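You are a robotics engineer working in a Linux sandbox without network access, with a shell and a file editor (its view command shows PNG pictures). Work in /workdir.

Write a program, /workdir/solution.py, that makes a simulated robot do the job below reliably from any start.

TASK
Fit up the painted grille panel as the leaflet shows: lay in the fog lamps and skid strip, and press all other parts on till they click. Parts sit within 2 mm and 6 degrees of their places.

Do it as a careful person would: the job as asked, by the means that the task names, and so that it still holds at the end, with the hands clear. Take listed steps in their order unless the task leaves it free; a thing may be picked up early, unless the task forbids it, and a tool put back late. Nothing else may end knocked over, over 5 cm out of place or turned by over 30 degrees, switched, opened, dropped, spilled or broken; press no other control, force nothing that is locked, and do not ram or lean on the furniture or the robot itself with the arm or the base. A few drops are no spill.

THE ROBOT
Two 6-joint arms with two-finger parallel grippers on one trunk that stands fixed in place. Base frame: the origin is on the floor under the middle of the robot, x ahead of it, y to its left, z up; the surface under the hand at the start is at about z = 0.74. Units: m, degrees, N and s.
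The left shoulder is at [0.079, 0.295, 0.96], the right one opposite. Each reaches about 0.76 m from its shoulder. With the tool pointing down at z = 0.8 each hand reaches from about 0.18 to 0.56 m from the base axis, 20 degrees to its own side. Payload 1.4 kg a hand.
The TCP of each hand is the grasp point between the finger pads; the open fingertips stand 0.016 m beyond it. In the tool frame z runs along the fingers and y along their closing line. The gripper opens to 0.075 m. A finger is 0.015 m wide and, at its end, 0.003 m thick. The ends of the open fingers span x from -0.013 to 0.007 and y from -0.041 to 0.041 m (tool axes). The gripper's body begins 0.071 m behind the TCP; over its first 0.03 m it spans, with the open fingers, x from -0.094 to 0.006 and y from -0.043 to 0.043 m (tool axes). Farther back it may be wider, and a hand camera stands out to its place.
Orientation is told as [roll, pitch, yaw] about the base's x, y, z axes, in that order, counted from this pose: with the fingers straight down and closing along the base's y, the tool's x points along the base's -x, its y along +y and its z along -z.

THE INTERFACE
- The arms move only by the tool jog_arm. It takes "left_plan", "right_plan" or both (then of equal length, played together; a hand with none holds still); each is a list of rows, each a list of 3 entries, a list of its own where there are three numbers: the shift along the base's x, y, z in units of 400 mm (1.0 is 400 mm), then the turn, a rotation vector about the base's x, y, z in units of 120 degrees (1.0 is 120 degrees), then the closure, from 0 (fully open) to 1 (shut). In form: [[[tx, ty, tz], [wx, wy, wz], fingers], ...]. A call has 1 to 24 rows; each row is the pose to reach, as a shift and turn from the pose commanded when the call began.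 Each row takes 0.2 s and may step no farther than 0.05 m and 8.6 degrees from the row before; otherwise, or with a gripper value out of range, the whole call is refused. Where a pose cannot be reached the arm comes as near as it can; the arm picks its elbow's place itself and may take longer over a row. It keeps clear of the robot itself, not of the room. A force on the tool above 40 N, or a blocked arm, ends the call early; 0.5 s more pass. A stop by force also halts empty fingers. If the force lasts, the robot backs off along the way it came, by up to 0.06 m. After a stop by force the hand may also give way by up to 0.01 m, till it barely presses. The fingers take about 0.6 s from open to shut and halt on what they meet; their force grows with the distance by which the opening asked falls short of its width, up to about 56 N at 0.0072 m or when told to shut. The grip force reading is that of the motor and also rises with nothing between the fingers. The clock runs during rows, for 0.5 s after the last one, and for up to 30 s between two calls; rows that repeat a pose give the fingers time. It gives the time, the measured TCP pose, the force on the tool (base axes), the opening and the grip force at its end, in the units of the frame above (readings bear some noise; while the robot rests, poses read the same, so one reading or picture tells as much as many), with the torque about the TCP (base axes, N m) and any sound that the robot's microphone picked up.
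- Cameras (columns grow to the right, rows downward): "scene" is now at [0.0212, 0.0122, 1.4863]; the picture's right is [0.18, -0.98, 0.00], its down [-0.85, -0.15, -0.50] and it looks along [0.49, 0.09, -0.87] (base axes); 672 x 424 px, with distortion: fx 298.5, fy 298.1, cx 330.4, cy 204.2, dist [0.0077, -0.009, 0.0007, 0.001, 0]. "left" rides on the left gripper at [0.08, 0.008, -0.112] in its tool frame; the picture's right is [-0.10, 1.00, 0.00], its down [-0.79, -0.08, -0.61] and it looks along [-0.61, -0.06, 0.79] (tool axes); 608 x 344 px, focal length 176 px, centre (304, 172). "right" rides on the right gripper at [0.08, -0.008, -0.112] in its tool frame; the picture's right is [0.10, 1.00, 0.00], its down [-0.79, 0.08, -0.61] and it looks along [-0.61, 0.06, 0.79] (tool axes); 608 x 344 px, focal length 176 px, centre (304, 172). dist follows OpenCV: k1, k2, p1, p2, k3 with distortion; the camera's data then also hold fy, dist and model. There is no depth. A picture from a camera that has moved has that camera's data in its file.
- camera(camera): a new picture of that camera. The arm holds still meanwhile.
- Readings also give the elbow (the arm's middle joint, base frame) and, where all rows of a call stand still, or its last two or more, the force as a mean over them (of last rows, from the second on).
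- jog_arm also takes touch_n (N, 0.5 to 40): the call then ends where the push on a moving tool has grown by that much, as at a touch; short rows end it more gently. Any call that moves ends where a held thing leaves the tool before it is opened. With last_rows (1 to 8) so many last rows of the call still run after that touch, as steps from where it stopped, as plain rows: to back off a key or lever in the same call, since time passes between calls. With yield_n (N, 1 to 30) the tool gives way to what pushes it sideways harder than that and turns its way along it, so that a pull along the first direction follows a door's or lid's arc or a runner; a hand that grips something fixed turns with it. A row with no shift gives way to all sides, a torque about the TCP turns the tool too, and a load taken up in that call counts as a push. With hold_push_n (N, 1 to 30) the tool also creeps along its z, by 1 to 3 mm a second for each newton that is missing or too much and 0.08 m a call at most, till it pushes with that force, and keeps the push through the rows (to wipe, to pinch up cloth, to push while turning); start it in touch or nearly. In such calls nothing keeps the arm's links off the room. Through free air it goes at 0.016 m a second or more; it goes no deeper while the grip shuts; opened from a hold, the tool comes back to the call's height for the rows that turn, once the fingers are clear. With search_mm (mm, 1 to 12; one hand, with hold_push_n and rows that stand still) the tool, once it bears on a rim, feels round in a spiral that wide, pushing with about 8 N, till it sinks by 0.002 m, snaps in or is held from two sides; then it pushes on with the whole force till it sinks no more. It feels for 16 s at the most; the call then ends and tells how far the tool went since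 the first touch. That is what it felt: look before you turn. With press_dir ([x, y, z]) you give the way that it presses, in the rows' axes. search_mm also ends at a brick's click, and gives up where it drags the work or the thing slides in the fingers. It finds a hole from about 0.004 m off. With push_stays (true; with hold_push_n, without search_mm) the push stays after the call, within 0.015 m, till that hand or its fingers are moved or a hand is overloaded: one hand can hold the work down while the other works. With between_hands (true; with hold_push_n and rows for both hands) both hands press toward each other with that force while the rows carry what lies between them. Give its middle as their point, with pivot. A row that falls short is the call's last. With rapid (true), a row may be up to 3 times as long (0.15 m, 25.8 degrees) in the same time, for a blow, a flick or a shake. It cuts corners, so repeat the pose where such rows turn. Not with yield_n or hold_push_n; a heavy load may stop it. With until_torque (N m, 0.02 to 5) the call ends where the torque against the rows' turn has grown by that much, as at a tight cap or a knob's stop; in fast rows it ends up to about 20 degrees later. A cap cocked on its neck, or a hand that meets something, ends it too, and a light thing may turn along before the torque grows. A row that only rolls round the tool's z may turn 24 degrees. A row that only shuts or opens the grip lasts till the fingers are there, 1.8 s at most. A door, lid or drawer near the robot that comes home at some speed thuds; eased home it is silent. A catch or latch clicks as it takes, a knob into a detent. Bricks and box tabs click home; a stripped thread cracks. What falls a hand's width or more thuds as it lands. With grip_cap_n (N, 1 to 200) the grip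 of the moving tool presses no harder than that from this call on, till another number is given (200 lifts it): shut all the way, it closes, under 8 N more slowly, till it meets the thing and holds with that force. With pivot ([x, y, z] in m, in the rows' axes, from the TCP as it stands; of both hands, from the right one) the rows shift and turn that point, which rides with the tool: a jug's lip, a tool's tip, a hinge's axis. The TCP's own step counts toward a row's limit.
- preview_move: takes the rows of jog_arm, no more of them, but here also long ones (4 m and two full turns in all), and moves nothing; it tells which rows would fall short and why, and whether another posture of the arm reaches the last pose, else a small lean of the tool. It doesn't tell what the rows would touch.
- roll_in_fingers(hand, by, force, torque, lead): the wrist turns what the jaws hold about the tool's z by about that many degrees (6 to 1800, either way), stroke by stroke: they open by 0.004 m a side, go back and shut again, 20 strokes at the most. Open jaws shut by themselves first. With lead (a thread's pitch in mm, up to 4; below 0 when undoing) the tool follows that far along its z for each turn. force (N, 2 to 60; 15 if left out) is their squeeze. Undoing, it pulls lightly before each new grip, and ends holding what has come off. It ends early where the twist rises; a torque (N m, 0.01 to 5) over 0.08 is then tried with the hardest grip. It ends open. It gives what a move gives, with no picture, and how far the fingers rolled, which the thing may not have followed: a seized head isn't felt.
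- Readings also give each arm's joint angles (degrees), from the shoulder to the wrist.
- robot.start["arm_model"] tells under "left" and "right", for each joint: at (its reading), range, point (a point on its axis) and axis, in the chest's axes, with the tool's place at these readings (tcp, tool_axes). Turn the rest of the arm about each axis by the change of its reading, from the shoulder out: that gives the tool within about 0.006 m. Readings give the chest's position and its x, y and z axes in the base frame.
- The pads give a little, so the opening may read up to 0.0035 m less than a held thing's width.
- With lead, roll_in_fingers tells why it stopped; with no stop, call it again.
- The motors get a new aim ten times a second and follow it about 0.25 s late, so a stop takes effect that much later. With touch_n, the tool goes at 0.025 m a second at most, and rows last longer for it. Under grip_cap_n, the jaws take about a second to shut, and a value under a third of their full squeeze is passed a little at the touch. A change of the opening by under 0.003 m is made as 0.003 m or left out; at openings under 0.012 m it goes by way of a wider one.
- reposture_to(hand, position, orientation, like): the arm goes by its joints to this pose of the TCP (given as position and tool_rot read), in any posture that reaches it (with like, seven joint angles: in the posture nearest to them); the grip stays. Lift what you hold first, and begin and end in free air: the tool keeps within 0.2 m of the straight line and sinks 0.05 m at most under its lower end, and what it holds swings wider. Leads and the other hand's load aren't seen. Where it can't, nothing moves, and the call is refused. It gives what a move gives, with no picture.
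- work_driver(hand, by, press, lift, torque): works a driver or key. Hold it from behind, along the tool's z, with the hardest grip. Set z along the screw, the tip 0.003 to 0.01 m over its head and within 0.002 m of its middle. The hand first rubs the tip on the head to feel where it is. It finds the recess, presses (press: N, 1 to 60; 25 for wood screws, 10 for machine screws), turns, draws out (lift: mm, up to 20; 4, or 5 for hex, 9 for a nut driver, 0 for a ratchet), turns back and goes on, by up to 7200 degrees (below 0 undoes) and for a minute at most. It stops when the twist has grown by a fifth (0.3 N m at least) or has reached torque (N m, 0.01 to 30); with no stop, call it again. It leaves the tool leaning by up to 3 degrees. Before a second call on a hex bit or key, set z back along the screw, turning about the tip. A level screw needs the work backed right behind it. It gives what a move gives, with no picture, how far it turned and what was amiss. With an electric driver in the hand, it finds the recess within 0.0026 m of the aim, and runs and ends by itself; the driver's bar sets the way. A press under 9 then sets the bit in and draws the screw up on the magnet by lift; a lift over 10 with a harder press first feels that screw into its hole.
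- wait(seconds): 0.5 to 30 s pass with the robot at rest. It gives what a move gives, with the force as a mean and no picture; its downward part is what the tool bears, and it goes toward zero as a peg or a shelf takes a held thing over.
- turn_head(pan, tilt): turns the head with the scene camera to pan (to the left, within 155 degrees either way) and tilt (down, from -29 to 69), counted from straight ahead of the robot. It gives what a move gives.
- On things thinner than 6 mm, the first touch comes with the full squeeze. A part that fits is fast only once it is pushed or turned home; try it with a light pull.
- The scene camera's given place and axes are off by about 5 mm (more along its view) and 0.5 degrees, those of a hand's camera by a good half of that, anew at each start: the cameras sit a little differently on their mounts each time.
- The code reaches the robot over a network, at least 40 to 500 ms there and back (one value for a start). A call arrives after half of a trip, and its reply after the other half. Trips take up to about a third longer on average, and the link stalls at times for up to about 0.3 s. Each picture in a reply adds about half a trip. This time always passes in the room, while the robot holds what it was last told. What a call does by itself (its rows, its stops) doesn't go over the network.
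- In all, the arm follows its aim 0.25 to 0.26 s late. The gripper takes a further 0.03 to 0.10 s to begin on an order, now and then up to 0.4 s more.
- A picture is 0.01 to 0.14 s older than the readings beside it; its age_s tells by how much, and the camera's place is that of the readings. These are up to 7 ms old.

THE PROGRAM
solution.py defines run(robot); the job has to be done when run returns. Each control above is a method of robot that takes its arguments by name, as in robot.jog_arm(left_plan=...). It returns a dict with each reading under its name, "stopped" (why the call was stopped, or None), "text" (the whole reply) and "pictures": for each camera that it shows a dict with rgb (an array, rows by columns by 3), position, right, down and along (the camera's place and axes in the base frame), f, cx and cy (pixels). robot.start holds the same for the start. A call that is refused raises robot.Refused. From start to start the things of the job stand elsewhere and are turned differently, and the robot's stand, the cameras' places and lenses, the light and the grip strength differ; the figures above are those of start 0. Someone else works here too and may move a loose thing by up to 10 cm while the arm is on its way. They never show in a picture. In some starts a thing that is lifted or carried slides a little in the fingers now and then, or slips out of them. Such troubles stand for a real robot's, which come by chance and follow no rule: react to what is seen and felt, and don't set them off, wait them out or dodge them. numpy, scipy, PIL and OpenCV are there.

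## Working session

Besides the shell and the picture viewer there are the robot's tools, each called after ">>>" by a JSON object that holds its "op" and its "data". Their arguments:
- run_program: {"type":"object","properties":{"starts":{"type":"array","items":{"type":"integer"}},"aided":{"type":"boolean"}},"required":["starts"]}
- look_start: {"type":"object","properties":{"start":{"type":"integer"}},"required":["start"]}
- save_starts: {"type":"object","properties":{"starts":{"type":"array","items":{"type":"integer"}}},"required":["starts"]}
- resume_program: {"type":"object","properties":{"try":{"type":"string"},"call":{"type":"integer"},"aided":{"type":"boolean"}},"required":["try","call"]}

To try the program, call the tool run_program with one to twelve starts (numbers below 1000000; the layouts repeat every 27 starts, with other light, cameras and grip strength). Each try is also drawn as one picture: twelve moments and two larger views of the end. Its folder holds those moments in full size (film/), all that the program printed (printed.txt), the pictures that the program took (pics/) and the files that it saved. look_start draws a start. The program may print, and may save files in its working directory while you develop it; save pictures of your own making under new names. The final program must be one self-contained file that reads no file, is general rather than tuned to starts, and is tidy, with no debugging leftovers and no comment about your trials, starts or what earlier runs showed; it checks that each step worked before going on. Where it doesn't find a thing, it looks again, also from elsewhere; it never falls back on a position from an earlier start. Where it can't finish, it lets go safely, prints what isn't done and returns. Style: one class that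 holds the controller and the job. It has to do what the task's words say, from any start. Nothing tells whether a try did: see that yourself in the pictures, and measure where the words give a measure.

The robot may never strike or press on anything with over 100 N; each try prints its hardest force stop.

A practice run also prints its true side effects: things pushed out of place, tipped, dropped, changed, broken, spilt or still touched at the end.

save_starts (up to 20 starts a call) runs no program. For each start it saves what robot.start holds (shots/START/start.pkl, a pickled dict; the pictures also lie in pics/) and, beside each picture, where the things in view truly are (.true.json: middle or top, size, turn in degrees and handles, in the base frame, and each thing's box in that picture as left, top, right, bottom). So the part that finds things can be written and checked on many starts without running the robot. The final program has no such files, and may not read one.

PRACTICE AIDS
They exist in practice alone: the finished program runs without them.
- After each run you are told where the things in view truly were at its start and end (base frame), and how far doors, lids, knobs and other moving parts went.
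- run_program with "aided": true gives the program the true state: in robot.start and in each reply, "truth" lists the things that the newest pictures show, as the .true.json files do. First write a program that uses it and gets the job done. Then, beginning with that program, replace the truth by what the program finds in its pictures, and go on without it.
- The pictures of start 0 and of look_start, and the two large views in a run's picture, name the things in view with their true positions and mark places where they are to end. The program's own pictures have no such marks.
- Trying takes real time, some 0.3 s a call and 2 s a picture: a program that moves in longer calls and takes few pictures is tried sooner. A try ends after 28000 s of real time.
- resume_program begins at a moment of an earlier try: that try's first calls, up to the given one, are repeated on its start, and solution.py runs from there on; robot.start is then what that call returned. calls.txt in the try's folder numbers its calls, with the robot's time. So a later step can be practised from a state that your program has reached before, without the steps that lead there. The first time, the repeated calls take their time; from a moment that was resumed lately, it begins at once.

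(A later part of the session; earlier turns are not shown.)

```bash
cd /workdir && cat src/d_plan.py
```

```text
# Planning. The room is a map of heights; a plan is one carry, with one hand and one grip.

MAP_CELL, MAP_CORNER, MAP_SIZE = 1.5 * MM, np.array([0.0, -0.9]), (700, 1200)
MAP_POINTS = np.dstack([*(np.indices(MAP_SIZE).T * MAP_CELL + MAP_CORNER).T, np.full(MAP_SIZE, TABLE_Z)])
PLATFORM = make_shape([], [(prism(oblong(344, 896), 800, 875), BLACK)])
PLATFORM_LOW, PLATFORM_HIGH = np.array([-1, -0.44, 0.8]), np.array([0.166, 0.44, 0.875])
FINGER_LENGTH = FINGER_SECTIONS[0][0] * MM
PAD = np.array([0.5, 0, 13]) * MM
PADS_DOWN = FINGERS_DOWN @ shift(*-PAD)
WIDEST, LONGEST_REACH = 0.075, 0.76
HEADROOM = 4 * MM  # that the gripper's body keeps over everything but the bare table
STOPOVER_COST = 25


def finger_points(gap):
    """Points on the outside of both fingers, in the tool's frame."""
    sections = np.array(FINGER_SECTIONS)[::-1]
    levels = [16.9, 12, 5, -3, -11, -20, -32, -46, -66]
    back, front, inner, outer = (np.interp(levels, sections[:, 0], column) for column in sections.T[1:])
    around = [(front, inner), (front, outer), ((front + back) / 2, 0.8 * outer), (back, inner + 2.5)]
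    half = min(gap, WIDEST) / 2 / MM
    return np.vstack([np.column_stack([x, side * (y + half), levels]) for side in (1, -1) for x, y in around]) * MM


def fingertips(gap):
    return finger_points(gap)[::9]


def hand_points():
    """Points on the gripper's body, the wrist and the hand camera, in the tool's frame."""
    profile = [(6, -101), (6, -71), (-25, -71), (-55, -71), (-84, -44), (-100, -56), (-110, -72), (-104, -101)]
    body = [(x, y, z) for x, z in profile for y in np.linspace(-43, 43, 5)]
    wrist = prism(circle(70, -44)[::3], -135, -175)
    camera = prism([(x, y) for x in (-13, 0, 13) for y in (-16, 0, 16)], -22, 0)
    return np.vstack([body, wrist, apply(shift(80, 0, -112) @ turn("y", -38 * DEG), camera)]) * MM


HAND_POINTS = hand_points()
SIGHT_LINE = np.linspace([0.08, 0, -0.112], PAD, 13)[:-1]


def whole_hand(gap):
    return np.vstack([finger_points(gap), HAND_POINTS])


def platform_gap(points):
    return np.maximum(points - PLATFORM_HIGH, PLATFORM_LOW - points).max(-1).min(-1)


def map_cells(points):
    cells = np.clip((points[..., :2] - MAP_CORNER) / MAP_CELL + 0.5, 0, np.subtract(MAP_SIZE, 1)).astype(np.int32)
    return cells[..., 0], cells[..., 1]


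def grown(mask, radius):
    return cv2.distanceTransform(np.uint8(~mask), cv2.DIST_L2, 3) * MAP_CELL <= radius


def make_room(bodies, ground, table, failures):
    """The heights of some bodies (fine), the same with the table and a margin (coarse), and the poses that failed."""
    heights = ground.copy()
    solids = [apply(pose, solid) for shape, pose in bodies for solid in shape.solids]
    for solid in sorted(solids, key=lambda corners: corners[:, 2].max()):
        cv2.fillConvexPoly(heights, cv2.convexHull(np.column_stack(map_cells(solid)[::-1])), solid[:, 2].max())
    coarse = np.maximum(cv2.dilate(heights, np.ones((17, 17), np.uint8)), TABLE_Z - HEADROOM)
    return SimpleNamespace(fine=heights, coarse=coarse, table=table, failures=failures, random=np.random.default_rng(len(failures)))


def clearance(heights, points):
    return (points[..., 2] - heights[map_cells(points)]).min(-1)


def lowest(pose, points):
    return apply(pose, points)[..., 2].min(-1)


def heading(vectors):
    return np.arctan2(vectors[..., 1], vectors[..., 0])


def reach_to(points):
    return np.min([norm(points[..., :2] - shoulder[:2, 3]) for shoulder in SHOULDER.values()], 0)


def lying(kind, x, y, yaw, tilt):
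    """Pose of a part on the table, with its middle over x and y."""
    rest = turn("x", tilt) @ shift(z=-kind.height / 2)
    return shift(x, y, TABLE_Z - lowest(rest, kind.shape.corners)) @ turn("z", yaw) @ rest


def pose_costs(arm, room, tools, widths):
    """How awkward it is to bring the tool down into each of these poses; infinite where it cannot be done."""
    costs, widths = np.full(len(tools), np.inf), np.broadcast_to(widths, len(tools))
    chosen = np.flatnonzero(tools[:, 2, 2] < -0.45)
    for rise in (0.04, -0.012, 0):
        joints = joints_for(arm, shift(z=rise) @ tools[chosen])
        slack = np.minimum(joints - JOINT_LOW, JOINT_HIGH - joints) / DEG
        chosen, joints, slack = (values[slack.min(1) > 3] for values in (chosen, joints, slack))
    tools, read = tools[chosen], SHOULDER[arm.name] @ forward(joints)
    lean = np.arccos(np.minimum(-tools[:, 2, 2], 1)) / DEG
    cost = (lean / 15) ** 2 + np.maximum(lean - 38, 0) + 120 * np.abs(tools[:, 2, 1])
    cost += (np.maximum(60 - joints[:, 2] / DEG, 0) / 7) ** 2 + 0.5 * np.maximum(10 - slack.min(1), 0)
    headroom = clearance(room.coarse, apply(tools, HAND_POINTS)) / MM
    cost += np.where(headroom < HEADROOM / MM, np.inf, np.maximum(15 - headroom, 0))
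    cost += 12 * (clearance(room.fine, apply(tools, SIGHT_LINE)) < 3 * MM)
    for width in np.unique(widths[chosen]):
        same = widths[chosen] == width
        points = np.vstack([whole_hand(width + 8 * MM), SIGHT_LINE])
        gap = np.minimum(platform_gap(apply(tools[same], points)) + 3 * MM, platform_gap(apply(read[same], points))) / MM
        cost[same] += np.where(gap < 2, np.inf, 1.5 * np.maximum(30 - gap, 0))
        for spare, penalty in ((2, 150), (7, 30), (13, 10), (22, 3)):
            points = apply(tools[same], finger_points(width + spare * MM))
            cost[same] += penalty * (clearance(room.fine, points) < 0.5 * MM)
        cost[same] += np.where(lowest(tools[same], fingertips(width)) < TABLE_Z + 0.5 * MM, np.inf, 0)
    for name, failed in room.failures:
        alike = np.exp(-(norm((tools - failed)[:, :3, 0]) / 0.4) ** 2) * (norm((tools - failed)[:, :2, 3]) < 0.025)
        cost += 30 * (name == arm.name) * alike
    costs[chosen] = cost
    return costs


def best_pose(arms, costs, tools):
    """The hand and the pose of least cost, from a row of costs for each arm."""
    hand, index = np.unravel_index(np.argmin(costs), np.shape(costs))
    if np.isinf(costs[hand][index]):
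        raise RuntimeError("neither hand can get there")
    return arms[hand], tools[index]


def plan_view(arms, room, spots, weights):
    """The hand and its pose whose camera shows the most of some spots on the table, from near and steeply above."""
    count, uniform = 1500, room.random.uniform
    tools = turn("z", uniform(-3, 3, count)) @ turn("y", uniform(-0.6, 0.3, count)) @ turn("x", uniform(-0.8, 0.8, count) ** 3)
    tools = tools @ FINGERS_DOWN
    rays = unit(np.column_stack([uniform(-0.7, 0.7, count), uniform(-0.8, -0.3, count), np.ones(count)]))
    ahead = (tools @ arms[0].mount @ shift(*rays.T * uniform(0.15, 0.3, count)))[:, :3, 3]
    tools = shift(*(room.random.choice(spots, count, p=weights / weights.sum()) - ahead).T) @ tools
    tools = tools[clearance(np.maximum(room.coarse, PANEL_Z), apply(tools, finger_points(WIDEST))) > 0.02]
    costs = np.array([pose_costs(arm, room, tools, arm.gap) + 30 * arm.parked for arm in arms])
    for hand, index in np.argwhere(np.isfinite(costs)):
        camera = tools[index] @ arms[hand].mount
        across, down, depth = apply(inverse(camera), spots).T
        lines = camera[:3, 3] - spots
        between = spots[:, None] + lines[:, None] * np.linspace(0.15, 0.9, 12)[:, None] ** 2
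        shown = (np.abs(across) < 1.4 * depth) & (down > -0.9 * depth) & (down < -0.2 * depth)
        shown &= (clearance(room.fine, between) > 0) & (platform_gap(between) > 0.01)
        worth = np.clip(3 * unit(lines)[:, 2] - 1.7, 0, 1) * np.sqrt(0.17 / np.maximum(depth, 0.17))
        costs[hand, index] -= 300 * np.average(shown * worth, weights=weights)
    return best_pose(arms, costs, tools)


def plan_press(arms, room, part, opening):
    """The hand and its pose whose fingertips bear best on a part in its seat."""
    kind = part.kind
    hands = (turn("z", np.arange(0, 360, 15) * DEG)[:, None] @ turn("y", np.arange(-48, 13, 3) * DEG)).reshape(-1, 4, 4)
    hands = hands @ FINGERS_DOWN
    hands = hands @ shift(np.clip(hands[:, 2, 0] / 0.1, -1, 1) * 5 * MM, 0, -FINGER_LENGTH)
    tools = (part.pose @ shift(kind.spots, 0, kind.height)[:, None] @ hands).reshape(-1, 4, 4)
    costs = []
    for arm in arms:
        softness = np.square(yielding(joints_for(arm, tools))[:, 2]) @ STIFFNESS / MM
        costs.append(pose_costs(arm, room, shift(z=5 * MM) @ tools, opening) + 3 * arm.parked
                     + 8 * np.maximum(softness - 5, 0) + np.repeat(np.abs(kind.spots) / 0.018, len(hands)) ** 3)
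    return best_pose(arms, costs, tools)


def flat_grips(kind, tilt):
    """Tool poses in the part's frame, with the width between the jaws and a cost for each."""
    grips = []
    for across, width, cost in ((shift(), kind.width, 0), (turn("z", 90 * DEG), kind.length, 25 * (kind.length > 0.06)),
                                (turn("x", 90 * DEG), kind.height, 15), (turn("x", -90 * DEG), kind.height, 15)):
        for from_end in (0.025, 0.055, 0.085) if kind in SLATS else (kind.length / 2,):
            along = min(from_end - kind.length / 2, 0)
            for pitch in np.arange(-180, 180, 4) * DEG if 0 < width < WIDEST else ():
                hand = across @ turn("y", pitch) @ PADS_DOWN
                level = kind.sunk + 2.5 * MM - lowest(hand, fingertips(0))
                if across[2, 2] < 0.5:
                    level = kind.height / 2
                elif tilt or abs(pitch) > 45 * DEG:
                    level = kind.sunk + min(5 * MM, 0.35 * (kind.height - kind.sunk))
                if tilt or hand[2, 2] < -0.45 and across[2, 2] > 0.5:
                    grips.append((shift(along, 0, level) @ hand, width, cost + (along / 0.03) ** 2))
    return [np.array(column) for column in zip(*grips)]


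def leaning_hands(room, part, count):
    """Tool poses about the pads that mostly lean away from a shoulder, toward a part."""
    uniform = room.random.uniform
    bearings = room.random.choice([heading((part.pose - shoulder)[:, 3]) for shoulder in SHOULDER.values()], count)
    leans = uniform(max(4.7 * (reach_to(middle(part)) - part.kind.length / 2 - 0.58), -0.5), 1.05, count)
    rolls = uniform(-2.1, 2.1, count)
    return turn("z", bearings + uniform(-1.2, 1.2, count) ** 3) @ turn("y", -leans) @ turn("z", rolls) @ PADS_DOWN


def skew_grips(arms, room, part):
    """Grips that take a part by its edges. They only serve to fetch it from where no flat grip reaches."""
    kind, uniform, count = part.kind, room.random.uniform, 50000
    hands = leaning_hands(room, part, count)
    facing, slant = heading(hands[..., 1]) - 90 * DEG, np.arcsin(np.abs(hands[:, 2, 1]))
    twist = ((facing - heading(part.pose[:, 0]) + 45 * DEG) % (90 * DEG) - 45 * DEG) * bool(kind.length or part.tilt)
    sides = turn("z", facing - twist)
    if kind.length > 0.1:
        hands, twist = turn("z", -twist) @ hands, 0
    x, y, z = apply(inverse(sides) @ part.pose, kind.shape.corners[ConvexHull(kind.shape.corners).vertices]).T
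    walls = [y < y.min(0) + 1.6 * MM, y > y.max(0) - 1.6 * MM]
    foot, top = np.where(walls, z, 1).min(1).max(0), np.where(walls, z, 0).max(1).min(0)
    breadth = np.ptp(y, axis=0)
    widths = (breadth / np.cos(slant) + np.ptp(x, axis=0) * np.abs(twist) / 2).round(3)
    # The upper fingertip has to get below the top edge while the lower one stays above the table.
    tips = lowest(hands, fingertips(0))
    highest = top - breadth / 2 * np.tan(slant) - tips - 4 * MM
    level = np.maximum(np.minimum(highest - 3 * MM, (foot + top) / 2), TABLE_Z + 0.5 * MM - tips + (widths / 2 + 3 * MM) * np.sin(slant))
    level += np.maximum(highest - level, 0) * uniform(0, 1, count)
    leeway = np.maximum(np.ptp(x, axis=0) / 2 - 0.01, 0) * bool(kind.length)
    along = uniform(-1, 1, count) * (leeway + 0.01)
    tools = sides @ shift(np.average(x, 0, walls[0]) + along, y.min(0) + breadth / 2, level) @ inverse(sides) @ hands
    extra = 40 + (twist * max(kind.length, 0.03) / (2.5 * MM)) ** 2 + (along / 0.03) ** 2
    extra += (np.maximum(np.abs(along) - leeway, 0) / (1.3 * MM)) ** 2
    extra += np.where(widths > WIDEST - 8 * MM, np.inf, 2 * np.maximum((level - highest) / MM + 3.5, 0) ** 2)
    chosen = np.flatnonzero(extra < 400)
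    costs = extra[chosen] + np.min([pose_costs(arm, room, tools[chosen], widths[chosen]) for arm in arms], 0)
    return [column[chosen[np.argsort(costs)[:10]]] for column in (inverse(part.pose) @ tools, widths, extra)]


def grip_costs(arms, room, grips, widths, poses, slant):
    """For each row of like poses of a part, each arm and each grip: the least cost, and the pose that has it.

    slant: how far the closing line of each grip may be from level, as a sine.
    """
    tools = poses[:, :, None] @ grips
    usable = np.abs(tools[..., 2, 1]) < slant
    costs = np.full((len(arms), *usable.shape), np.inf)
    costs[:, usable] = [pose_costs(arm, room, tools[usable], np.broadcast_to(widths, usable.shape)[usable]) for arm in arms]
    costs = costs.swapaxes(0, 1)
    return costs.min(2), poses[np.arange(len(poses))[:, None, None], costs.argmin(2)]


def trouble_to_grip(arms, room, part, poses):
    """How awkward the best flat grip on a part is, for each of some poses of it."""
    costs = grip_costs(arms, room, *flat_grips(part.kind, part.tilt)[:2], poses[:, None] @ part.kind.turns, 0.05)[0]
    return np.minimum(costs.min((1, 2)), 200) + 1000 * np.maximum(reach_to(poses[:, :3, 3]) - 0.62, 0)


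def plan_shove(arms, room, part):
    """A hand and the poses of its shut fingers that slide a part to where it is easier to grip, if there are any.

    A ring is hooked from inside. A long part is pushed by its end, at a slant that takes this end into the open.
    """
    kind, uniform, count, long = part.kind, room.random.uniform, 40000, part.kind.length > 0.1
    bearings = heading(part.pose[:, 0]) + np.arange(120) * (180 if long else 3) * DEG
    ways = turn("z", bearings + long * uniform(-0.38, 0.38, 120))[:, :3, 0] * np.resize([0.018, 0.04, 0.07], (120, 1))
    swept = apply(part.pose, kind.shape.points) + np.multiply.outer(np.linspace(0.2, 1, 5), ways)[:, :, None]
    trouble = trouble_to_grip(arms, room, part, shift(*np.vstack([ways, np.zeros(3)]).T) @ part.pose)
    gains = trouble[-1] - trouble[:-1] - 3000 * ((room.fine > 0) | ~room.table)[map_cells(swept)].mean((0, 2))
    if gains.max() <= 10:
        return None
    picks = room.random.choice(np.flatnonzero(gains > 10), count)
    aims, corners = turn("z", bearings)[:, :3, 0], apply(part.pose, kind.shape.corners)
    backs = np.full(len(aims), -0.023) if kind is LAMP_RING else ((middle(part) - corners) @ aims.T).max(0)
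    gaps, levels = uniform(0.011, 0.022, count), uniform(TABLE_Z + 6 * MM, corners[:, 2].max() - 3 * MM, count)
    places = middle(part) - aims[picks] * (backs[picks] + gaps)[:, None]
    starts = shift(*places.T[:2], levels) @ leaning_hands(room, part, count)
    touches = shift(*aims[picks].T * (gaps - 5 * MM)) @ starts
    routes = np.stack([starts, touches, shift(*ways[picks].T) @ touches], 1)
    # The fingers push best with their flat front, and low down.
    extra = (60 if long else 8) * norm(starts[:, :3, 0] - aims[picks]) + (2 * (levels - TABLE_Z) + gaps) / MM - gains[picks]
    costs = extra + np.array([sum(pose_costs(arm, room, routes[:, k], 0.0) for k in (0, 2)) / 5 for arm in arms])
    around = make_room(bodies_of([part]), room.fine, room.table, []).fine
    for index in np.argsort(costs.min(0))[:np.isfinite(costs.min(0)).sum()]:
        fingers = apply(routes[index], finger_points(3 * MM))
        if min(clearance(around, fingers[0]), *clearance(room.fine, fingers)) > 0:
            return arms[costs[:, index].argmin()], routes[index]
    return None


def free_places(room, kind, tilt):
    """Some poses in which a part can be put down in between."""
    random = room.random
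    poses = lying(kind, random.uniform(0.23, 0.62, 4000), random.normal(0, 0.28, 4000), random.uniform(0, 7, 4000), tilt)
    free = room.table & ~grown(room.fine > 0, 0.025)
    return poses[free[map_cells(apply(poses, kind.shape.points[::5]))].all(1)][:80]


def plan_carry(arms, room, part, seat, stopover=None):
    """The first carry of the easiest way to bring a part to a seat.

    stopover: whether the part is put down on the way; if this is left out, it is where that helps.
    """
    kind = part.kind
    leans = shift(z=-lowest(kind.leans, kind.shape.corners)) @ kind.leans
    lift = shift(z=(5 if part.tilt else 3) * MM)
    grips, widths, extra = flat_grips(kind, part.tilt)
    seating, seated = grip_costs(arms, room, grips, widths, lift @ seat @ (kind.turns[:, None] @ leans).reshape(1, -1, 4, 4), 1)
    seating += 250 * np.maximum(0.3 - (seated @ grips)[..., 2, :3] @ unit(SIGHT_LINE[0] - PAD), 0)  # the panel seen edge-on
    costs, poses = grip_costs(arms, room, grips, widths, part.pose @ kind.turns[None], 0.05)
    totals, ends = costs + extra + seating, inverse(lift) @ seated
    if stopover or stopover is None and totals.min() > min(STOPOVER_COST + (seating + extra).min() + costs.min(), 80):
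        flat = len(grips)
        if (costs + extra).min() > 50:
            grips, widths, extra = map(np.concatenate, zip((grips, widths, extra), skew_grips(arms, room, part)))
        places = np.vstack([[part.pose], free_places(room, kind, part.tilt)])
        costs, poses = grip_costs(arms, room, grips, widths, places[:, None] @ kind.turns, 0.05 + (np.arange(len(grips)) >= flat))
        detour = STOPOVER_COST + 15 * (norm((places - seat)[:, :2, 3]) + norm((places - part.pose)[:, :2, 3]))
        # What it costs to end a carry at the seat (row 0) or at a place, with all that is still to do from there.
        onward, ends = np.full(costs.shape, np.inf), poses.copy()
        onward[:1, :, :flat], ends[:1, :, :flat] = seating, inverse(lift) @ seated
        for _ in range(2):
            onward[1:] = (costs + (detour + (costs + extra + onward.min(0)).min((1, 2)))[:, None, None])[1:]
        totals = costs[0] + extra + onward
        totals[0] += 500 if stopover else 0
    goal, hand, grip = np.unravel_index(totals.argmin(), totals.shape)
    return SimpleNamespace(cost=totals.min(), reach=costs[0].min(), arm=arms[hand], part=part, grip=grips[grip],
                           width=widths[grip], approach=inverse(part.pose) @ poses[0, hand, grip] @ grips[grip],
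                           end=ends[goal, hand, grip], seat=None if goal else seat)
```

```bash
cd /workdir && cat src/e_finding.py src/b_shapes.py
```

```text
# Finding things. A picture is laid out on the map, and shapes are matched against what differs from the table.

SMALLEST_PATCH = 80 * MM**2 / MAP_CELL**2
UNSEEN_EVIDENCE = np.float32(-0.05)


def patches_of(mask):
    """The cells of each connected patch that is large enough to matter."""
    _, labels, sizes, _ = cv2.connectedComponentsWithStats(np.uint8(mask))
    return [np.argwhere(labels == label) for label in range(1, len(sizes)) if sizes[label, 4] > SMALLEST_PATCH]


def mask_of(cells):
    mask = np.zeros(MAP_SIZE, bool)
    mask[tuple(cells.T)] = True
    return mask


def hull_of(patches):
    hull = np.zeros(MAP_SIZE, np.uint8)
    if patches:
        cv2.fillConvexPoly(hull, cv2.convexHull(np.int32(np.vstack(patches)[:, ::-1])), 1)
    return hull > 0


def lay_out(picture, bodies):
    """How much each cell of the map speaks for each colour (1) or for bare table (-1), where the table is in sight."""
    points = apply(inverse(picture.pose), MAP_POINTS)
    pixels = project(picture, points)
    flat = (np.indices(picture.rgb.shape[1::-1]).T[::2, ::2] - picture.middle) / picture.focal
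    rays = unit(np.dstack([flat, np.ones(flat.shape[:2])]))
    hidden = np.isfinite(cast(moved(inverse(picture.pose), bodies), rays.reshape(-1, 3))[0]).reshape(rays.shape[:2])
    steep = norm(points) < 1.8 * (picture.pose[2, 3] - TABLE_Z)
    seen = steep & in_frame(picture, pixels) & ~grown(sample(np.float32(hidden), pixels / 2) > 0.3, 3 * MM)
    view = sample(picture.rgb, pixels)
    light = view.mean(-1)
    warmth = (view[..., 0] - view[..., 2]) / (view[..., 0] + view[..., 2] + 20)
    wood = ~grown(~seen | (warmth < 0.2) | (light < 60), 7 * MM)
    stretches = patches_of(wood)
    table = hull_of([cells for cells in stretches if len(cells) > 0.06 * max(map(len, stretches))])
    scanned, seen = seen, seen & table
    if wood.any():
        light, warmth = light / np.median(light[wood]), warmth / np.median(warmth[wood])
    present = np.clip(np.maximum((0.55 - warmth) / 0.2, (0.62 - 0.25 * warmth - light) / 0.12), -1, 1)
    blue, dark, pale = np.clip([-4 * warmth - 0.4, (0.7 - light) / 0.3, (light - 0.7) / 0.3], 0, 1)
    fits = [np.full(MAP_SIZE, 0.3), 1.5 * dark - 0.5 - 0.5 * blue, 1.3 * np.maximum(blue, 0.7 * pale) - 0.3,
            1 - 0.8 * dark - blue, 2 * pale - 1 - blue, 0.9 - blue]
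    evidence = np.float32([np.where(present > 0, present * fit, present) for fit in fits])
    evidence[BLACK] = np.maximum(evidence[BLACK], np.clip((0.56 - light) / 0.2, -1, 0.4) - blue)
    evidence[CHROME] = np.maximum(evidence[CHROME], cv2.dilate(evidence[CHROME], np.ones((3, 3))) - 0.6)
    return SimpleNamespace(evidence=np.where(seen, evidence, UNSEEN_EVIDENCE), seen=seen, scanned=scanned, table=table,
                           present=~grown(~grown(seen & (present > 0), 2 * MM), 2 * MM), light=light,
                           picture=picture, eye=picture.pose[:3, 3])


def score_of(match):
    return match.score


def match_shape(view, evidence, cells, kind, tilt, yaw):
    """The best place among some cells for a part that lies in this way, with how well it explains them."""
    pose = lying(kind, *MAP_POINTS[tuple((cells.min(0) + cells.max(0)) // 2)][:2], yaw, tilt)
    solids = [apply(pose, solid) - view.eye for solid in kind.shape.solids]
    shadows = [(view.eye[:2] + s[:, :2] * (TABLE_Z - view.eye[2]) / s[:, 2:] - MAP_CORNER) / MAP_CELL for s in solids]
    corner = np.floor(np.vstack(shadows).min(0)).astype(int)
    template = np.full(np.int32(np.vstack(shadows).max(0) - corner + 2), 255, np.uint8)
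    for index in np.argsort([-norm(solid.mean(0)) for solid in solids]):
        corners = shadows[index] - corner - 0.5 * unit(shadows[index] - shadows[index].mean(0))
        cv2.fillConvexPoly(template, cv2.convexHull(np.int32(16 * corners[:, ::-1])), int(kind.shape.colours[index]), shift=4)
    extent = np.ptp(cells, axis=0)
    play = np.minimum(np.maximum(extent, template.shape - extent) // 2, 80) + 8
    window = np.ix_(*(np.arange(corner[k] - play[k], corner[k] + play[k] + template.shape[k]) % MAP_SIZE[k] for k in (0, 1)))
    scores = sum(cv2.matchTemplate(evidence[colour][window], np.float32(template == colour), cv2.TM_CCORR)
                 for colour in set(kind.shape.colours))
    offset = np.unravel_index(scores.argmax(), scores.shape) - play
    covered = (np.argwhere(template < 255) + corner + offset) % MAP_SIZE
    seen = view.seen[tuple(covered.T)]
    return SimpleNamespace(kind=kind, tilt=tilt, yaw=yaw, pose=shift(*offset * MAP_CELL) @ pose, covered=covered,
                           score=scores.max(), quality=scores.max() / ((seen & (template[template < 255] != WOOD)).sum() + 10))


def outline_shown(picture, match):
    """How well a picture bears out the outline of a match."""
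    fit = trace(picture, new_belief([2 * MM, 2 * MM, MM, 0, 0, 6 * DEG]),
                lambda states: inverse(picture.pose) @ nudged(match.pose, middle(match), states), [(match.kind.shape, shift())], [])
    return fit.share * fit.length


def match_patch(view, cells, kinds):
    """For each kind of part, its best match with a patch of cells or some of it; the best of these comes first."""
    evidence = np.where(view.seen & ~grown(mask_of(cells), 4 * MM), np.float32(-1), view.evidence)
    evidence[WOOD] = np.maximum(evidence[WOOD], 0)
    angles = np.arange(0, 180, 0.5) * DEG
    across = np.column_stack([-np.sin(angles), np.cos(angles)]) @ cells.T
    direction = angles[np.argmax([np.square(np.convolve(np.bincount(np.int32(4 * (row - row.min()))), np.ones(12))).sum()
                                  for row in across])]
    matches = []
    for kind in [kind for kind in kinds if kind.width * max(kind.width, kind.length) < 6 * len(cells) * MAP_CELL**2]:
        ways = []
        for tilt in kind.tilts:
            yaws = np.arange(0, 360, 20) if tilt else np.arange(0, 180, 15) if 0 < kind.length < 0.1 else [0]
            rough = max((match_shape(view, evidence, cells, kind, tilt, direction + yaw * DEG) for yaw in yaws), key=score_of)
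            yaws = rough.yaw + np.arange(-4, 5) * 0.8 * MM / kind.shape.radius
            ways.append(max((match_shape(view, evidence, cells, kind, tilt, yaw) for yaw in yaws), key=score_of))
        ways = [way for way in ways if way.quality > 0.5] or ways[:1]
        matches.append(max(ways, key=lambda way: len(ways) > 1 and outline_shown(view.picture, way)))
    return sorted(matches, key=score_of, reverse=True)


def set_aside_bulky(view):
    """The cells that bulky things take up. They count as unseen from here on; what only borders on them doesn't."""
    bulky = np.zeros(MAP_SIZE, bool)
    for cells in patches_of(view.present):
        area, sides = len(cells) * MAP_CELL**2, np.multiply(cv2.minAreaRect(np.int32(cells))[1], MAP_CELL)
        if area > min(max(0.006, 0.6 * sides.prod(), 0.045 * sides.max()), 0.03):
            core = ~grown(~mask_of(cells), 0.03)
            body = mask_of(cells) & grown(core, 0.043 if core.any() else np.inf)
            # A smaller patch may be just the label of a carton that has the colour of the table.
            bulky |= cv2.dilate(np.uint8(body), np.ones((15, 75) if area < 0.02 else (1, 1))) > 0
            view.seen &= ~body
    view.present &= ~bulky
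    view.evidence[:, ~view.seen] = UNSEEN_EVIDENCE
    return bulky


def find_things(view, kinds):
    """The sightings on the table, each a list of what it may be."""
    sightings, solid = [], ~grown(view.evidence[WOOD] <= 0, 2.5 * MM)
    bridged = view.present | grown(view.present, 0.025) & ~view.seen
    patches = [cells[view.present[tuple(cells.T)]] for cells in patches_of(bridged)]
    while patches:
        cells = patches.pop()
        likely = len(cells) > SMALLEST_PATCH and solid[tuple(cells.T)].any() and reach_to(MAP_POINTS[tuple(cells.T)]).min() < LONGEST_REACH
        matches = match_patch(view, cells, kinds) if likely else []
        if matches and matches[0].quality > 0.3:
            best = matches[0]
            taken = grown(hull_of([best.covered]), 4 * MM)
            rest = mask_of(cells) & ~taken
            if len(cells) - rest.sum() > 0.8 * SMALLEST_PATCH:
                round_it = grown(taken, 3 * MM) & ~taken
                whole = view.seen[taken | grown(mask_of(cells), 4 * MM) & grown(taken, 0.025)].mean() > 0.985
                merit = best.quality - view.evidence[:, round_it][1:].max(0).mean()
                for match in matches:
                    match.whole, match.eye, match.worth = whole, view.eye, merit - 0.35 + 3 * (match.score / best.score - 1)
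                sightings.append(matches)
                patches += patches_of(rest)
    return sightings


def identify(sightings, kinds):
    """The parts that the sightings most likely are, given that each entry of kinds is there once."""
    worths = [[max([0] + [match.worth for match in matches if match.kind is kind]) for kind in kinds] for matches in sightings]
    pairs = zip(*linear_sum_assignment(np.reshape(worths, (len(sightings), len(kinds))), maximize=True))
    return [match for row, column in pairs for match in sightings[row]
            if match.kind is kinds[column] and match.worth == worths[row][column]]


def without(things, unwanted):
    return [thing for thing in things if not any(thing is other for other in unwanted)]


def others_than(sightings, parts):
    return [matches for matches in sightings if len(without(matches, parts)) == len(matches)]


def of_kind(parts, kind):
    return [part for part in parts if part.kind is kind]


def bodies_of(parts):
    return [(part.kind.shape, part.pose) for part in parts]


def middle(part):
    return apply(part.pose, part.kind.shape.centre)


def nearest(parts, other):
    return min(parts, key=lambda part: norm(middle(part) - middle(other)))


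def overlap(part, other):
    """Whether two sightings are of the same thing."""
    first, second = (apply(p.pose, p.kind.shape.centre + np.outer(np.linspace(-0.3, 0.3, 15), [p.kind.length, 0, 0]))
                     for p in (part, other))
    return norm(first[:, None, :2] - second[:, :2]).min() < 0.008 + 0.3 * (part.kind.width + other.kind.width)


def merge_sightings(known, found, view):
    """What is known after a new view. Of two sightings of a thing, the fuller or else the closer one counts."""
    def rank(match):
        return match.whole, match.eye[2] < 1.3 if match.whole else match.score

    found = [new for new in found if not any(overlap(new[0], old[0]) and rank(old[0]) > rank(new[0]) for old in known)]
    return found + [old for old in known if not any(overlap(new[0], old[0]) for new in found)
                    and not view.seen[map_cells(apply(old[0].pose, 1.3 * old[0].kind.shape.points))].all()]


def find_block(view):
    """The wooden block, which shows only by its four holes, as a list of bodies."""
    grain = cv2.blur(np.abs(view.light - cv2.blur(view.light, (21, 21))), (21, 21))
    spots = cv2.morphologyEx(view.light, cv2.MORPH_BLACKHAT, np.ones((9, 9))) - 4 * grain
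    spots = cv2.dilate(spots * view.seen, np.ones((3, 3)))
    matches = []
    for yaw in np.arange(0, 90, 3) * DEG:
        holes = np.zeros((49, 49), np.uint8)
        holes[tuple(np.int32(24.5 + 32 * MM / MAP_CELL * turn("z", yaw + np.arange(45, 360, 90) * DEG)[:, :2, 0].T))] = 1
        _, score, _, (column, row) = cv2.minMaxLoc(cv2.erode(spots, holes))
        matches.append((score, yaw, row, column))
    score, yaw, row, column = max(matches)
    top = MAP_POINTS[row, column] + (view.eye - MAP_POINTS[row, column]) * BLOCK.height / (view.eye[2] - TABLE_Z)
    return [(BLOCK.shape, lying(BLOCK, *top[:2], yaw, 0.0))] if score > 0.02 else []


# Shapes are unions of convex solids of one colour each, given in millimetres.

WOOD, BLACK, BLUE, GREY, WHITE, CHROME = range(6)
PALETTE = np.array([[200, 150, 80], [25, 25, 28], [75, 145, 190], [145, 145, 148], [225, 225, 225], [140, 140, 140.0]])


def prism(outline, low, high):
    return np.array([(x, y, z) for x, y in outline for z in (low, high)], float)


def oblong(length, width, x=0.0, y=0.0, corner=0.0):
    angles = (np.arange(4)[:, None] + np.linspace(0, 1, 4 if corner else 1)) * np.pi / 2
    centres = np.array([[1, 1], [-1, 1], [-1, -1], [1, -1]]) * [length / 2 - corner, width / 2 - corner] + [x, y]
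    return (centres[:, None] + corner * np.stack([np.cos(angles), np.sin(angles)], -1)).reshape(-1, 2)


def circle(diameter, x=0.0, y=0.0):
    angles = np.arange(24) * 15 * DEG
    return 0.5035 * diameter * np.stack([np.cos(angles), np.sin(angles)], -1) + [x, y]


def opening(outline, level=0.0):
    """A hole, as the dark patch that it makes in a face."""
    return prism(outline, level, level + 0.05), BLACK


def make_shape(traced, plain=()):
    """Face planes of all solids, and sample points along the edges of those that are traced in pictures."""
    planes, samples, corners = [], [], []
    for index, (points, colour) in enumerate([*traced, *plain]):
        hull = ConvexHull(np.asarray(points) * MM)
        planes.append(np.unique(hull.equations.round(7), axis=0))
        corners.append(hull.points[hull.vertices])
        for face, side in np.argwhere(hull.neighbors > np.arange(len(hull.neighbors))[:, None]):
            normals = hull.equations[[face, hull.neighbors[face, side]], :3]
            first, last = hull.points[np.delete(hull.simplices[face], side)]
            if index < len(traced) and normals[0] @ normals[1] < 0.9999 and norm(last - first) > 0.3 * MM:
                count = int(np.ceil(norm(last - first) / (3 * MM)))
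                step = (last - first) / count
                samples += [[*(first + (k + 0.5) * step), *step, *normals.ravel(), colour] for k in range(count)]
    samples, points = np.reshape(samples, (-1, 13)), np.vstack(corners)
    centre = (points.min(0) + points.max(0)) / 2
    return SimpleNamespace(planes=np.vstack(planes), starts=np.cumsum([0] + [len(p) for p in planes[:-1]]),
                           colours=np.array([colour for _, colour in [*traced, *plain]]), solids=corners,
                           corners=points, centre=centre, radius=norm(points - centre).max(),
                           points=samples[:, :3], steps=samples[:, 3:6], faces=samples[:, 6:12].reshape(-1, 2, 3),
                           paint=samples[:, 12].astype(int))


def make_finger(sections, side):
    """Each section: z, back x, front x, inner y and outer y, counted from the gripping face."""
    rings = [[(back, side * inner, z), (front, side * inner, z), (front, side * outer, z), (back, side * (inner + 1), z)]
             for z, back, front, inner, outer in sections]
    pieces = [(a + b, BLACK) for a, b in zip(rings, rings[1:])]
    return make_shape(pieces[:-1], pieces[-1:])


FINGER_SECTIONS = [(16.9, -5, 5.9, 0.15, 2.7), (5, -15.9, 6.3, 0.15, 4.5), (-10.8, -29.9, 6.5, 1, 7.2),
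                   (-46.3, -58.9, 6.3, 2.6, 22.3), (-66, -72, 6.3, 3, 30)]
FINGERS = {side: make_finger(FINGER_SECTIONS, side) for side in (1, -1)}
PALM = make_shape([], [(prism(oblong(104, 104, -42), -170, -62), BLACK)])

PANEL_OUTLINE = [(-206, -105), (206, -105), (240, -20), (240, 97), (232, 105), (-232, 105), (-240, 97), (-240, -20)]
PANEL_HOLES = [[(-83.9, -21.85), (83.9, -21.85), (137.3, 93.3), (-137.3, 93.3)], oblong(300.8, 24.8, 0, -82),
               circle(48.4, -186, 6), circle(48.4, 186, 6), oblong(62.2, 10, -188, 72), oblong(62.2, 10, 188, 72),
               circle(17.3, -124, -30), circle(17.3, 124, -30), oblong(36.3, 16.4, -60, -44),
               oblong(20.2, 16.4, 0, -44), circle(22.4, 60, -44)]
RIM_LEVEL = -0.7  # the rounded rims show a little below the panel's top
PANEL = make_shape([opening(hole, RIM_LEVEL) for hole in PANEL_HOLES],
                   [(prism(PANEL_OUTLINE, -34, RIM_LEVEL), BLUE)] + [(prism(oblong(length, width, x, 110), -34, top), GREY)
                    for x in (-175, 175) for length, width, top in ((50, 20, -22), (32, 20, 3), (10, 10, 9))])


def round_solid(*levels):
    """A turned body from (diameter, height) pairs."""
    return np.array([(x, y, z) for diameter, z in levels for x, y in circle(diameter)])


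def make_ring():
    points = round_solid((57, 0), (57, 17.5), (43, 17.5), (43, 14), (48.5, 0)).reshape(5, -1, 3)
    return make_shape([(points[:, [k - 1, k]].reshape(-1, 3), BLACK) for k in range(points.shape[1])])


def make_slat(length):
    return make_shape([(np.vstack([prism(oblong(length, 11), 12, 12.5), prism(oblong(length - 3, 8), 13, 14)]), CHROME)],
                      [(prism(oblong(length - 0.1, 10.9), 0, 12), WOOD)])


def make_plug(stub, sunk, head, height):
    """A painted cap on a stub. Its wall mirrors what is round it."""
    return make_shape([(prism(circle(stub), 0, sunk), BLACK), (round_solid((head - 1, height - 1.8), (head - 4, height)), BLUE)],
                      [(prism(circle(head - 1.1), sunk, height - 1.8), WOOD)])


def make_kind(name, shape, seats, width, sunk, stub, length=0, clicks=True, spots=(0,), tilts=(0,), lean=0):
    """A kind of part. Its origin is the middle of its underside, and x runs along it.

    seats: the places of its origin on the panel; width: across the jaws; sunk: how much of it the fingers must
    leave free; stub: how far it goes in; length: none for round parts; spots: where along x it may be pressed;
    tilts: the ways it may lie on the table; lean: how far it may lean about x as it goes in.
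    """
    return SimpleNamespace(name=name, shape=shape, seats=[shift(*np.multiply(seat, MM)) for seat in seats],
                           width=width * MM, sunk=sunk * MM, stub=stub * MM, length=length * MM,
                           clicks=clicks, spots=np.multiply(spots, MM), tilts=np.multiply(tilts, DEG),
                           height=shape.corners[:, 2].max(), leans=turn("x", np.arange(-lean, lean + 1, 4) * DEG),
                           turns=turn("z", np.arange(0, 360, 180 if length else 15) * DEG))


RIVET_PLACES = (-120, -40, 40, 120)
SLATS = [make_kind(name + " chrome slat", make_slat(162 + 26 * k), [(0, 28 * k - 6, -2)], 12, 4, 7, 162 + 26 * k,
                   spots=range(-60, 61, 15), lean=28)
         for k, name in enumerate(["shortest", "short", "long", "longest"])]
FOG_LAMP = make_kind("fog lamp", make_shape(
    [(prism(circle(48), 0, 27), BLACK)], [(prism(circle(42), 27, 27.5), CHROME), (round_solid((31, 28), (24, 36)), WHITE)]),
    [(-186, 6, -16), (186, 6, -16)], 48, 16, 16, clicks=False)
LAMP_RING = make_kind("lamp ring", make_ring(), [(-186, 6, 0), (186, 6, 0)], 57, 3, 12)
RUNNING_LAMP = make_kind("running lamp", make_shape(
    [(prism(oblong(61, 9), 0, 8), BLACK), (prism(oblong(72, 16, corner=4), 7.5, 16), BLACK),
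     (prism(oblong(68, 12, corner=3), 16, 19), WHITE)]), [(-188, 72, -8), (188, 72, -8)], 16, 8, 8, 72)
SENSOR = make_kind("parking sensor", make_plug(16.4, 12, 21.6, 21), [(-124, -30, -12), (124, -30, -12)], 22, 12, 12)
TOWING_COVER = make_kind("towing eye cover", make_plug(21.4, 8, 30.6, 17), [(60, -44, -8)], 31, 8, 8)
FRONT_CAMERA = make_kind("front camera", make_shape(
    [(prism(oblong(19.6, 15.4), 0, 11), BLACK), (prism(oblong(26, 22, corner=2), 11, 21.2), GREY)],
    [(round_solid((13, 21), (13, 24), (4, 27)), CHROME)]), [(0, -44, -11)], 22, 11, 11, 26, tilts=(90, 73.5))
RADAR_COVER = make_kind("radar cover", make_shape(
    [(prism(oblong(35.4, 15.4), 0, 8), BLACK), (prism(oblong(45.6, 23.4, corner=3), 8.3, 15), BLACK),
     (np.vstack([prism(oblong(44, 22, corner=3), 15, 15.3), prism(oblong(40, 18), 15, 17)]), CHROME)]),
    [(-60, -44, -8)], 24, 8, 8, 46)
SKID_STRIP = make_kind("skid strip", make_shape(
    [(prism(oblong(300, 24), 0, 12), GREY)] + [opening(circle(7.5, x), 12) for x in RIVET_PLACES]),
    [(0, -82, -3)], 24, 3, 3, 300, clicks=False)
RIVET = make_kind("push rivet", make_shape(
    [(round_solid((4.6, 0), (6.3, 1), (6.3, 20)), BLACK), (round_solid((15.7, 19.3), (15.7, 25.3), (12.5, 27), (7, 28)), BLACK)]),
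    [(x, -82, -10.5) for x in RIVET_PLACES], 16, 19, 19.5, tilts=(75,))
LEAFLET = [*SLATS[::-1], FOG_LAMP, LAMP_RING, RUNNING_LAMP, SENSOR, TOWING_COVER, FRONT_CAMERA, RADAR_COVER,
           SKID_STRIP, RIVET]
BLOCK = make_kind("block", make_shape([opening(circle(7.5, x, y), 22) for x in (-22, 22) for y in (-22, 22)],
                                      [(prism(oblong(90, 90), 0, 22), WOOD)]), [], 90, 0, 0, 90)
```

```bash
cd /workdir && sed -n 270,280p src/f_job.py && cat src/a_core.py src/z_run.py && cat dev/build.sh && cat dev/full.py
```

```text
        view = lay_out(picture, [*self.fixed_bodies(), (PLATFORM, shift()), *hiding])
        view.bulky = set_aside_bulky(view)
        view.present &= ~grown(self.ground > 0, 6 * MM)
        found = find_things(view, [kind for kind in LEAFLET if self.open_seats(kind)])
        self.sightings = merge_sightings(self.sightings, found, view)
        self.unseen *= np.where(view.scanned, np.where(grown(view.present, 0.015), 0.4, 0.04), 1)
        self.take_stock()
        return view

    def survey(self):
        """Looks over the table from the head, with both arms out of the way."""
"""Fits up the grille panel: finds each part, takes it, sets it in its place and presses it home."""
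import re
from copy import deepcopy
from types import SimpleNamespace

import cv2
import numpy as np
from scipy.optimize import linear_sum_assignment
from scipy.spatial import ConvexHull
from scipy.spatial.transform import Rotation

MM = 0.001
DEG = np.pi / 180
TABLE_Z = 0.74
PANEL_Z = 0.774


# Poses are 4 x 4 matrices; most helpers also take stacks of them.

def shift(x=0.0, y=0.0, z=0.0):
    offset = np.stack(np.broadcast_arrays(x, y, z), -1)
    pose = np.tile(np.eye(4), offset.shape[:-1] + (1, 1))
    pose[..., :3, 3] = offset
    return pose


def turn(axis, angle):
    i, j = {"x": (1, 2), "y": (2, 0), "z": (0, 1)}[axis]
    pose = np.tile(np.eye(4), np.shape(angle) + (1, 1))
    pose[..., i, i] = pose[..., j, j] = np.cos(angle)
    pose[..., j, i] = np.sin(angle)
    pose[..., i, j] = -np.sin(angle)
    return pose


def to_pose(vector):
    """Pose from a shift and a rotation vector."""
    vector = np.asarray(vector, float)
    pose = shift(vector[..., 0], vector[..., 1], vector[..., 2])
    pose[..., :3, :3] = Rotation.from_rotvec(vector[..., 3:]).as_matrix()
    return pose


def to_vector(pose):
    return np.concatenate([pose[..., :3, 3], Rotation.from_matrix(pose[..., :3, :3]).as_rotvec()], -1)


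def inverse(pose):
    return np.linalg.inv(pose)


def apply(pose, points):
    points = np.asarray(points, float)
    if points.ndim == 1:
        return pose[..., :3, :3] @ points + pose[..., :3, 3]
    return points @ np.swapaxes(pose[..., :3, :3], -1, -2) + pose[..., None, :3, 3]


def norm(vectors):
    return np.linalg.norm(vectors, axis=-1)


def difference(pose, origin):
    """The shift and the rotation vector that lead from one pose to another."""
    return np.concatenate([(pose - origin)[..., :3, 3], to_vector(pose @ inverse(origin))[..., 3:]], -1)


# The arm. Joints: azimuth, shoulder, elbow, wrist pitch, wrist swing, roll.

SHOULDER = {"left": shift(0.06, 0.3, 0.96), "right": shift(0.06, -0.3, 0.96)}
FINGERS_DOWN = turn("y", np.pi)
WRIST_TO_TOOL = shift(-0.044, 0, -0.1663) @ FINGERS_DOWN
SHOULDER_OFFSET, UPPER_ARM, FOREARM, FOREARM_BEND, WRIST_LINK = 0.02, 0.264, 0.25224, 13.76 * DEG, 0.074
JOINT_LOW = np.array([-140, -60, 27, -86, -80, -117]) * DEG
JOINT_HIGH = np.array([140, 115, 165, 86, 80, 117]) * DEG
FRICTION = np.array([0.17, 0.33, 0.26, 0.15, 0.19, 0.16]) * DEG
STIFFNESS = np.array([80, 80, 80, 10, 10, 10])


def forward(joints):
    """Tool pose in the shoulder's frame."""
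    azimuth, shoulder, elbow, pitch, swing, roll = np.moveaxis(joints, -1, 0)
    return (turn("z", azimuth) @ shift(x=SHOULDER_OFFSET) @ turn("y", shoulder) @ shift(z=UPPER_ARM)
            @ turn("y", elbow - FOREARM_BEND) @ shift(z=FOREARM) @ turn("y", pitch + FOREARM_BEND - np.pi)
            @ shift(z=-WRIST_LINK) @ turn("x", swing) @ turn("z", roll) @ WRIST_TO_TOOL)


def backward(pose):
    """Joint angles for a tool pose in the shoulder's frame; the elbow is straight if it is too far."""
    wrist = pose @ inverse(WRIST_TO_TOOL)
    azimuth = np.arctan2(wrist[..., 1, 3], wrist[..., 0, 3])
    wrist = turn("z", -azimuth) @ wrist
    lean = np.arctan2(wrist[..., 0, 2], wrist[..., 2, 2])
    swing = -np.arcsin(np.clip(wrist[..., 1, 2], -1, 1))
    roll = np.arctan2(wrist[..., 1, 0], wrist[..., 1, 1])
    out = wrist[..., 0, 3] + WRIST_LINK * np.sin(lean) - SHOULDER_OFFSET
    up = wrist[..., 2, 3] + WRIST_LINK * np.cos(lean)
    bend = np.arccos(np.clip((out**2 + up**2 - UPPER_ARM**2 - FOREARM**2) / (2 * UPPER_ARM * FOREARM), -1, 1))
    shoulder = np.arctan2(out, up) - np.arctan2(FOREARM * np.sin(bend), UPPER_ARM + FOREARM * np.cos(bend))
    elbow = bend + FOREARM_BEND
    return np.stack([azimuth, shoulder, elbow, lean + np.pi - shoulder - elbow, swing, roll], -1)


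def limited(joints):
    """Joint angles brought within their limits. An elbow that is too straight bends without lowering the hand."""
    bending = np.maximum(JOINT_LOW[2] - joints[..., 2:3], 0)
    return np.clip(joints + bending * [0, -0.49, 1, -0.51, 0, 0], JOINT_LOW, JOINT_HIGH)


def yielding(joints, point=(0, 0, 0.015)):
    """How far each joint gives for a newton that pushes a point of the tool along x, along y and up."""
    places = apply(forward(joints[..., None, :] + 1e-5 * np.eye(7, 6)), point).swapaxes(-1, -2)
    return (places[..., :6] - places[..., 6:]) / 1e-5 / STIFFNESS


# What is estimated for each arm: how it differs from its readings, and the pose of the part it deals with.

OFFSETS, BASE, MOUNT, GIVE, LOCAL, PART = (slice(6 * k, 6 * k + 6) for k in range(6))
LOCAL_SIGMA = np.array([0.09, 0.07, 0.09, 0.17, 0.15, 0.2]) * DEG
GIVE_MEAN = np.array([0.13, 0.045, 0.045, 0.4, 0.17, 0.09]) * DEG
STATE_SIGMA = np.concatenate([np.array([1, 2, 2, 3.5, 1.5, 3.5]) * DEG, [16 * MM, 9 * MM, 9 * MM], [0.7 * DEG] * 3,
                              [2 * MM, 2.5 * MM, 3.5 * MM], [0.35 * DEG] * 3, 0.6 * GIVE_MEAN, LOCAL_SIGMA, [MM] * 6])


def true_joints(arm, states, joints):
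    """Joint angles for their readings, with offsets, sag under gravity and play in the gears."""
    _, shoulder, elbow, pitch, _, _ = np.moveaxis(joints, -1, 0)
    upper, fore = UPPER_ARM * np.sin(shoulder), FOREARM * np.sin(shoulder + elbow - FOREARM_BEND)
    hand = apply(forward(joints * [0, 1, 1, 1, 1, 1]), [-0.025, 0, -0.09])
    at_wrist = 6.2 * WRIST_LINK * np.sin(shoulder + elbow + pitch) + 6.9 * (hand[..., 0] - SHOULDER_OFFSET - upper - fore)
    at_elbow = at_wrist + 20.3 * fore
    loads = np.stack(np.broadcast_arrays(arm.play, at_elbow + 32.6 * upper, at_elbow, at_wrist,
                                         -np.tanh(hand[..., 1] / 0.007), 0), -1)
    actual = joints + states[..., OFFSETS] + states[..., LOCAL] + states[..., GIVE] * loads
    actual[..., 3] += states[..., GIVE][..., 5] * np.tanh(at_wrist / 0.1)
    return actual


def true_tool(arm, states, joints):
    return SHOULDER[arm.name] @ to_pose(states[..., BASE]) @ forward(true_joints(arm, states, joints))


def joints_for(arm, poses):
    """The joint readings at which the tool truly has these poses in the room."""
    joints = wanted = backward(inverse(SHOULDER[arm.name] @ to_pose(arm.belief.mean[BASE])) @ poses)
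    for _ in range(2):
        joints = joints + wanted - true_joints(arm, arm.belief.mean, joints)
    return joints


def new_belief(sigma):
    return SimpleNamespace(mean=np.zeros(len(sigma)), cov=np.diag(np.square(sigma)))


def loosen(belief, block, sigma, keep=0.0):
    """Keeps only a share of what is known about a block of the state and adds new doubt."""
    belief.mean[block] *= keep
    belief.cov[block] *= keep
    belief.cov[:, block] *= keep
    belief.cov[block, block] += np.diag(np.square(sigma))


def root_of(belief):
    return np.linalg.cholesky(belief.cov + 1e-14 * np.eye(len(belief.mean)))


def adjust(belief, misfit, sigma, start=None, outlier=np.inf, shared=0.0):
    """The belief after learning that misfit(state) is zero, within sigma and an error shared by all entries."""
    root, size = root_of(belief), len(belief.mean)
    place = np.append(np.zeros(size) if start is None else np.linalg.solve(root, start - belief.mean), 0)
    for _ in range(3):
        state = belief.mean + root @ place[:size]
        values = misfit(np.vstack([state, state + 1e-3 * root.T]))
        slopes = np.vstack([(values[1:] - values[0]) / 1e-3, np.full(values.shape[1], shared)])
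        errors = values[0] + shared * place[size]
        weighted = slopes / np.square(sigma) / (1 + (errors / outlier) ** 2) ** 2
        information = weighted @ slopes.T + np.eye(size + 1)
        place -= np.linalg.solve(information, weighted @ errors + place)
    return SimpleNamespace(mean=belief.mean + root @ place[:size], surprise=norm(place),
                           cov=root @ inverse(information)[:size, :size] @ root.T)


def nudged(pose, about, vector):
    """A pose after a small shift and a turn about a point."""
    return shift(*about) @ to_pose(vector) @ shift(*-about) @ pose


def run(robot):
    try:
        GrilleFitter(robot).run()
    except RuntimeError:
        print("Not done: the hands couldn't be taken clear.")
#!/bin/sh
# usage: build.sh [experiment.py]  (no argument: the final program)
cd /workdir; if [ -n "$1" ]; then cat src/[a-y]_*.py dev/hooks.py "$@" > solution.py; else cat src/[a-z]_*.py > solution.py; fi; python3 -m py_compile solution.py && wc -l solution.py
CAP=4000
def body(j): j.run(); j.take_picture('scene')
```

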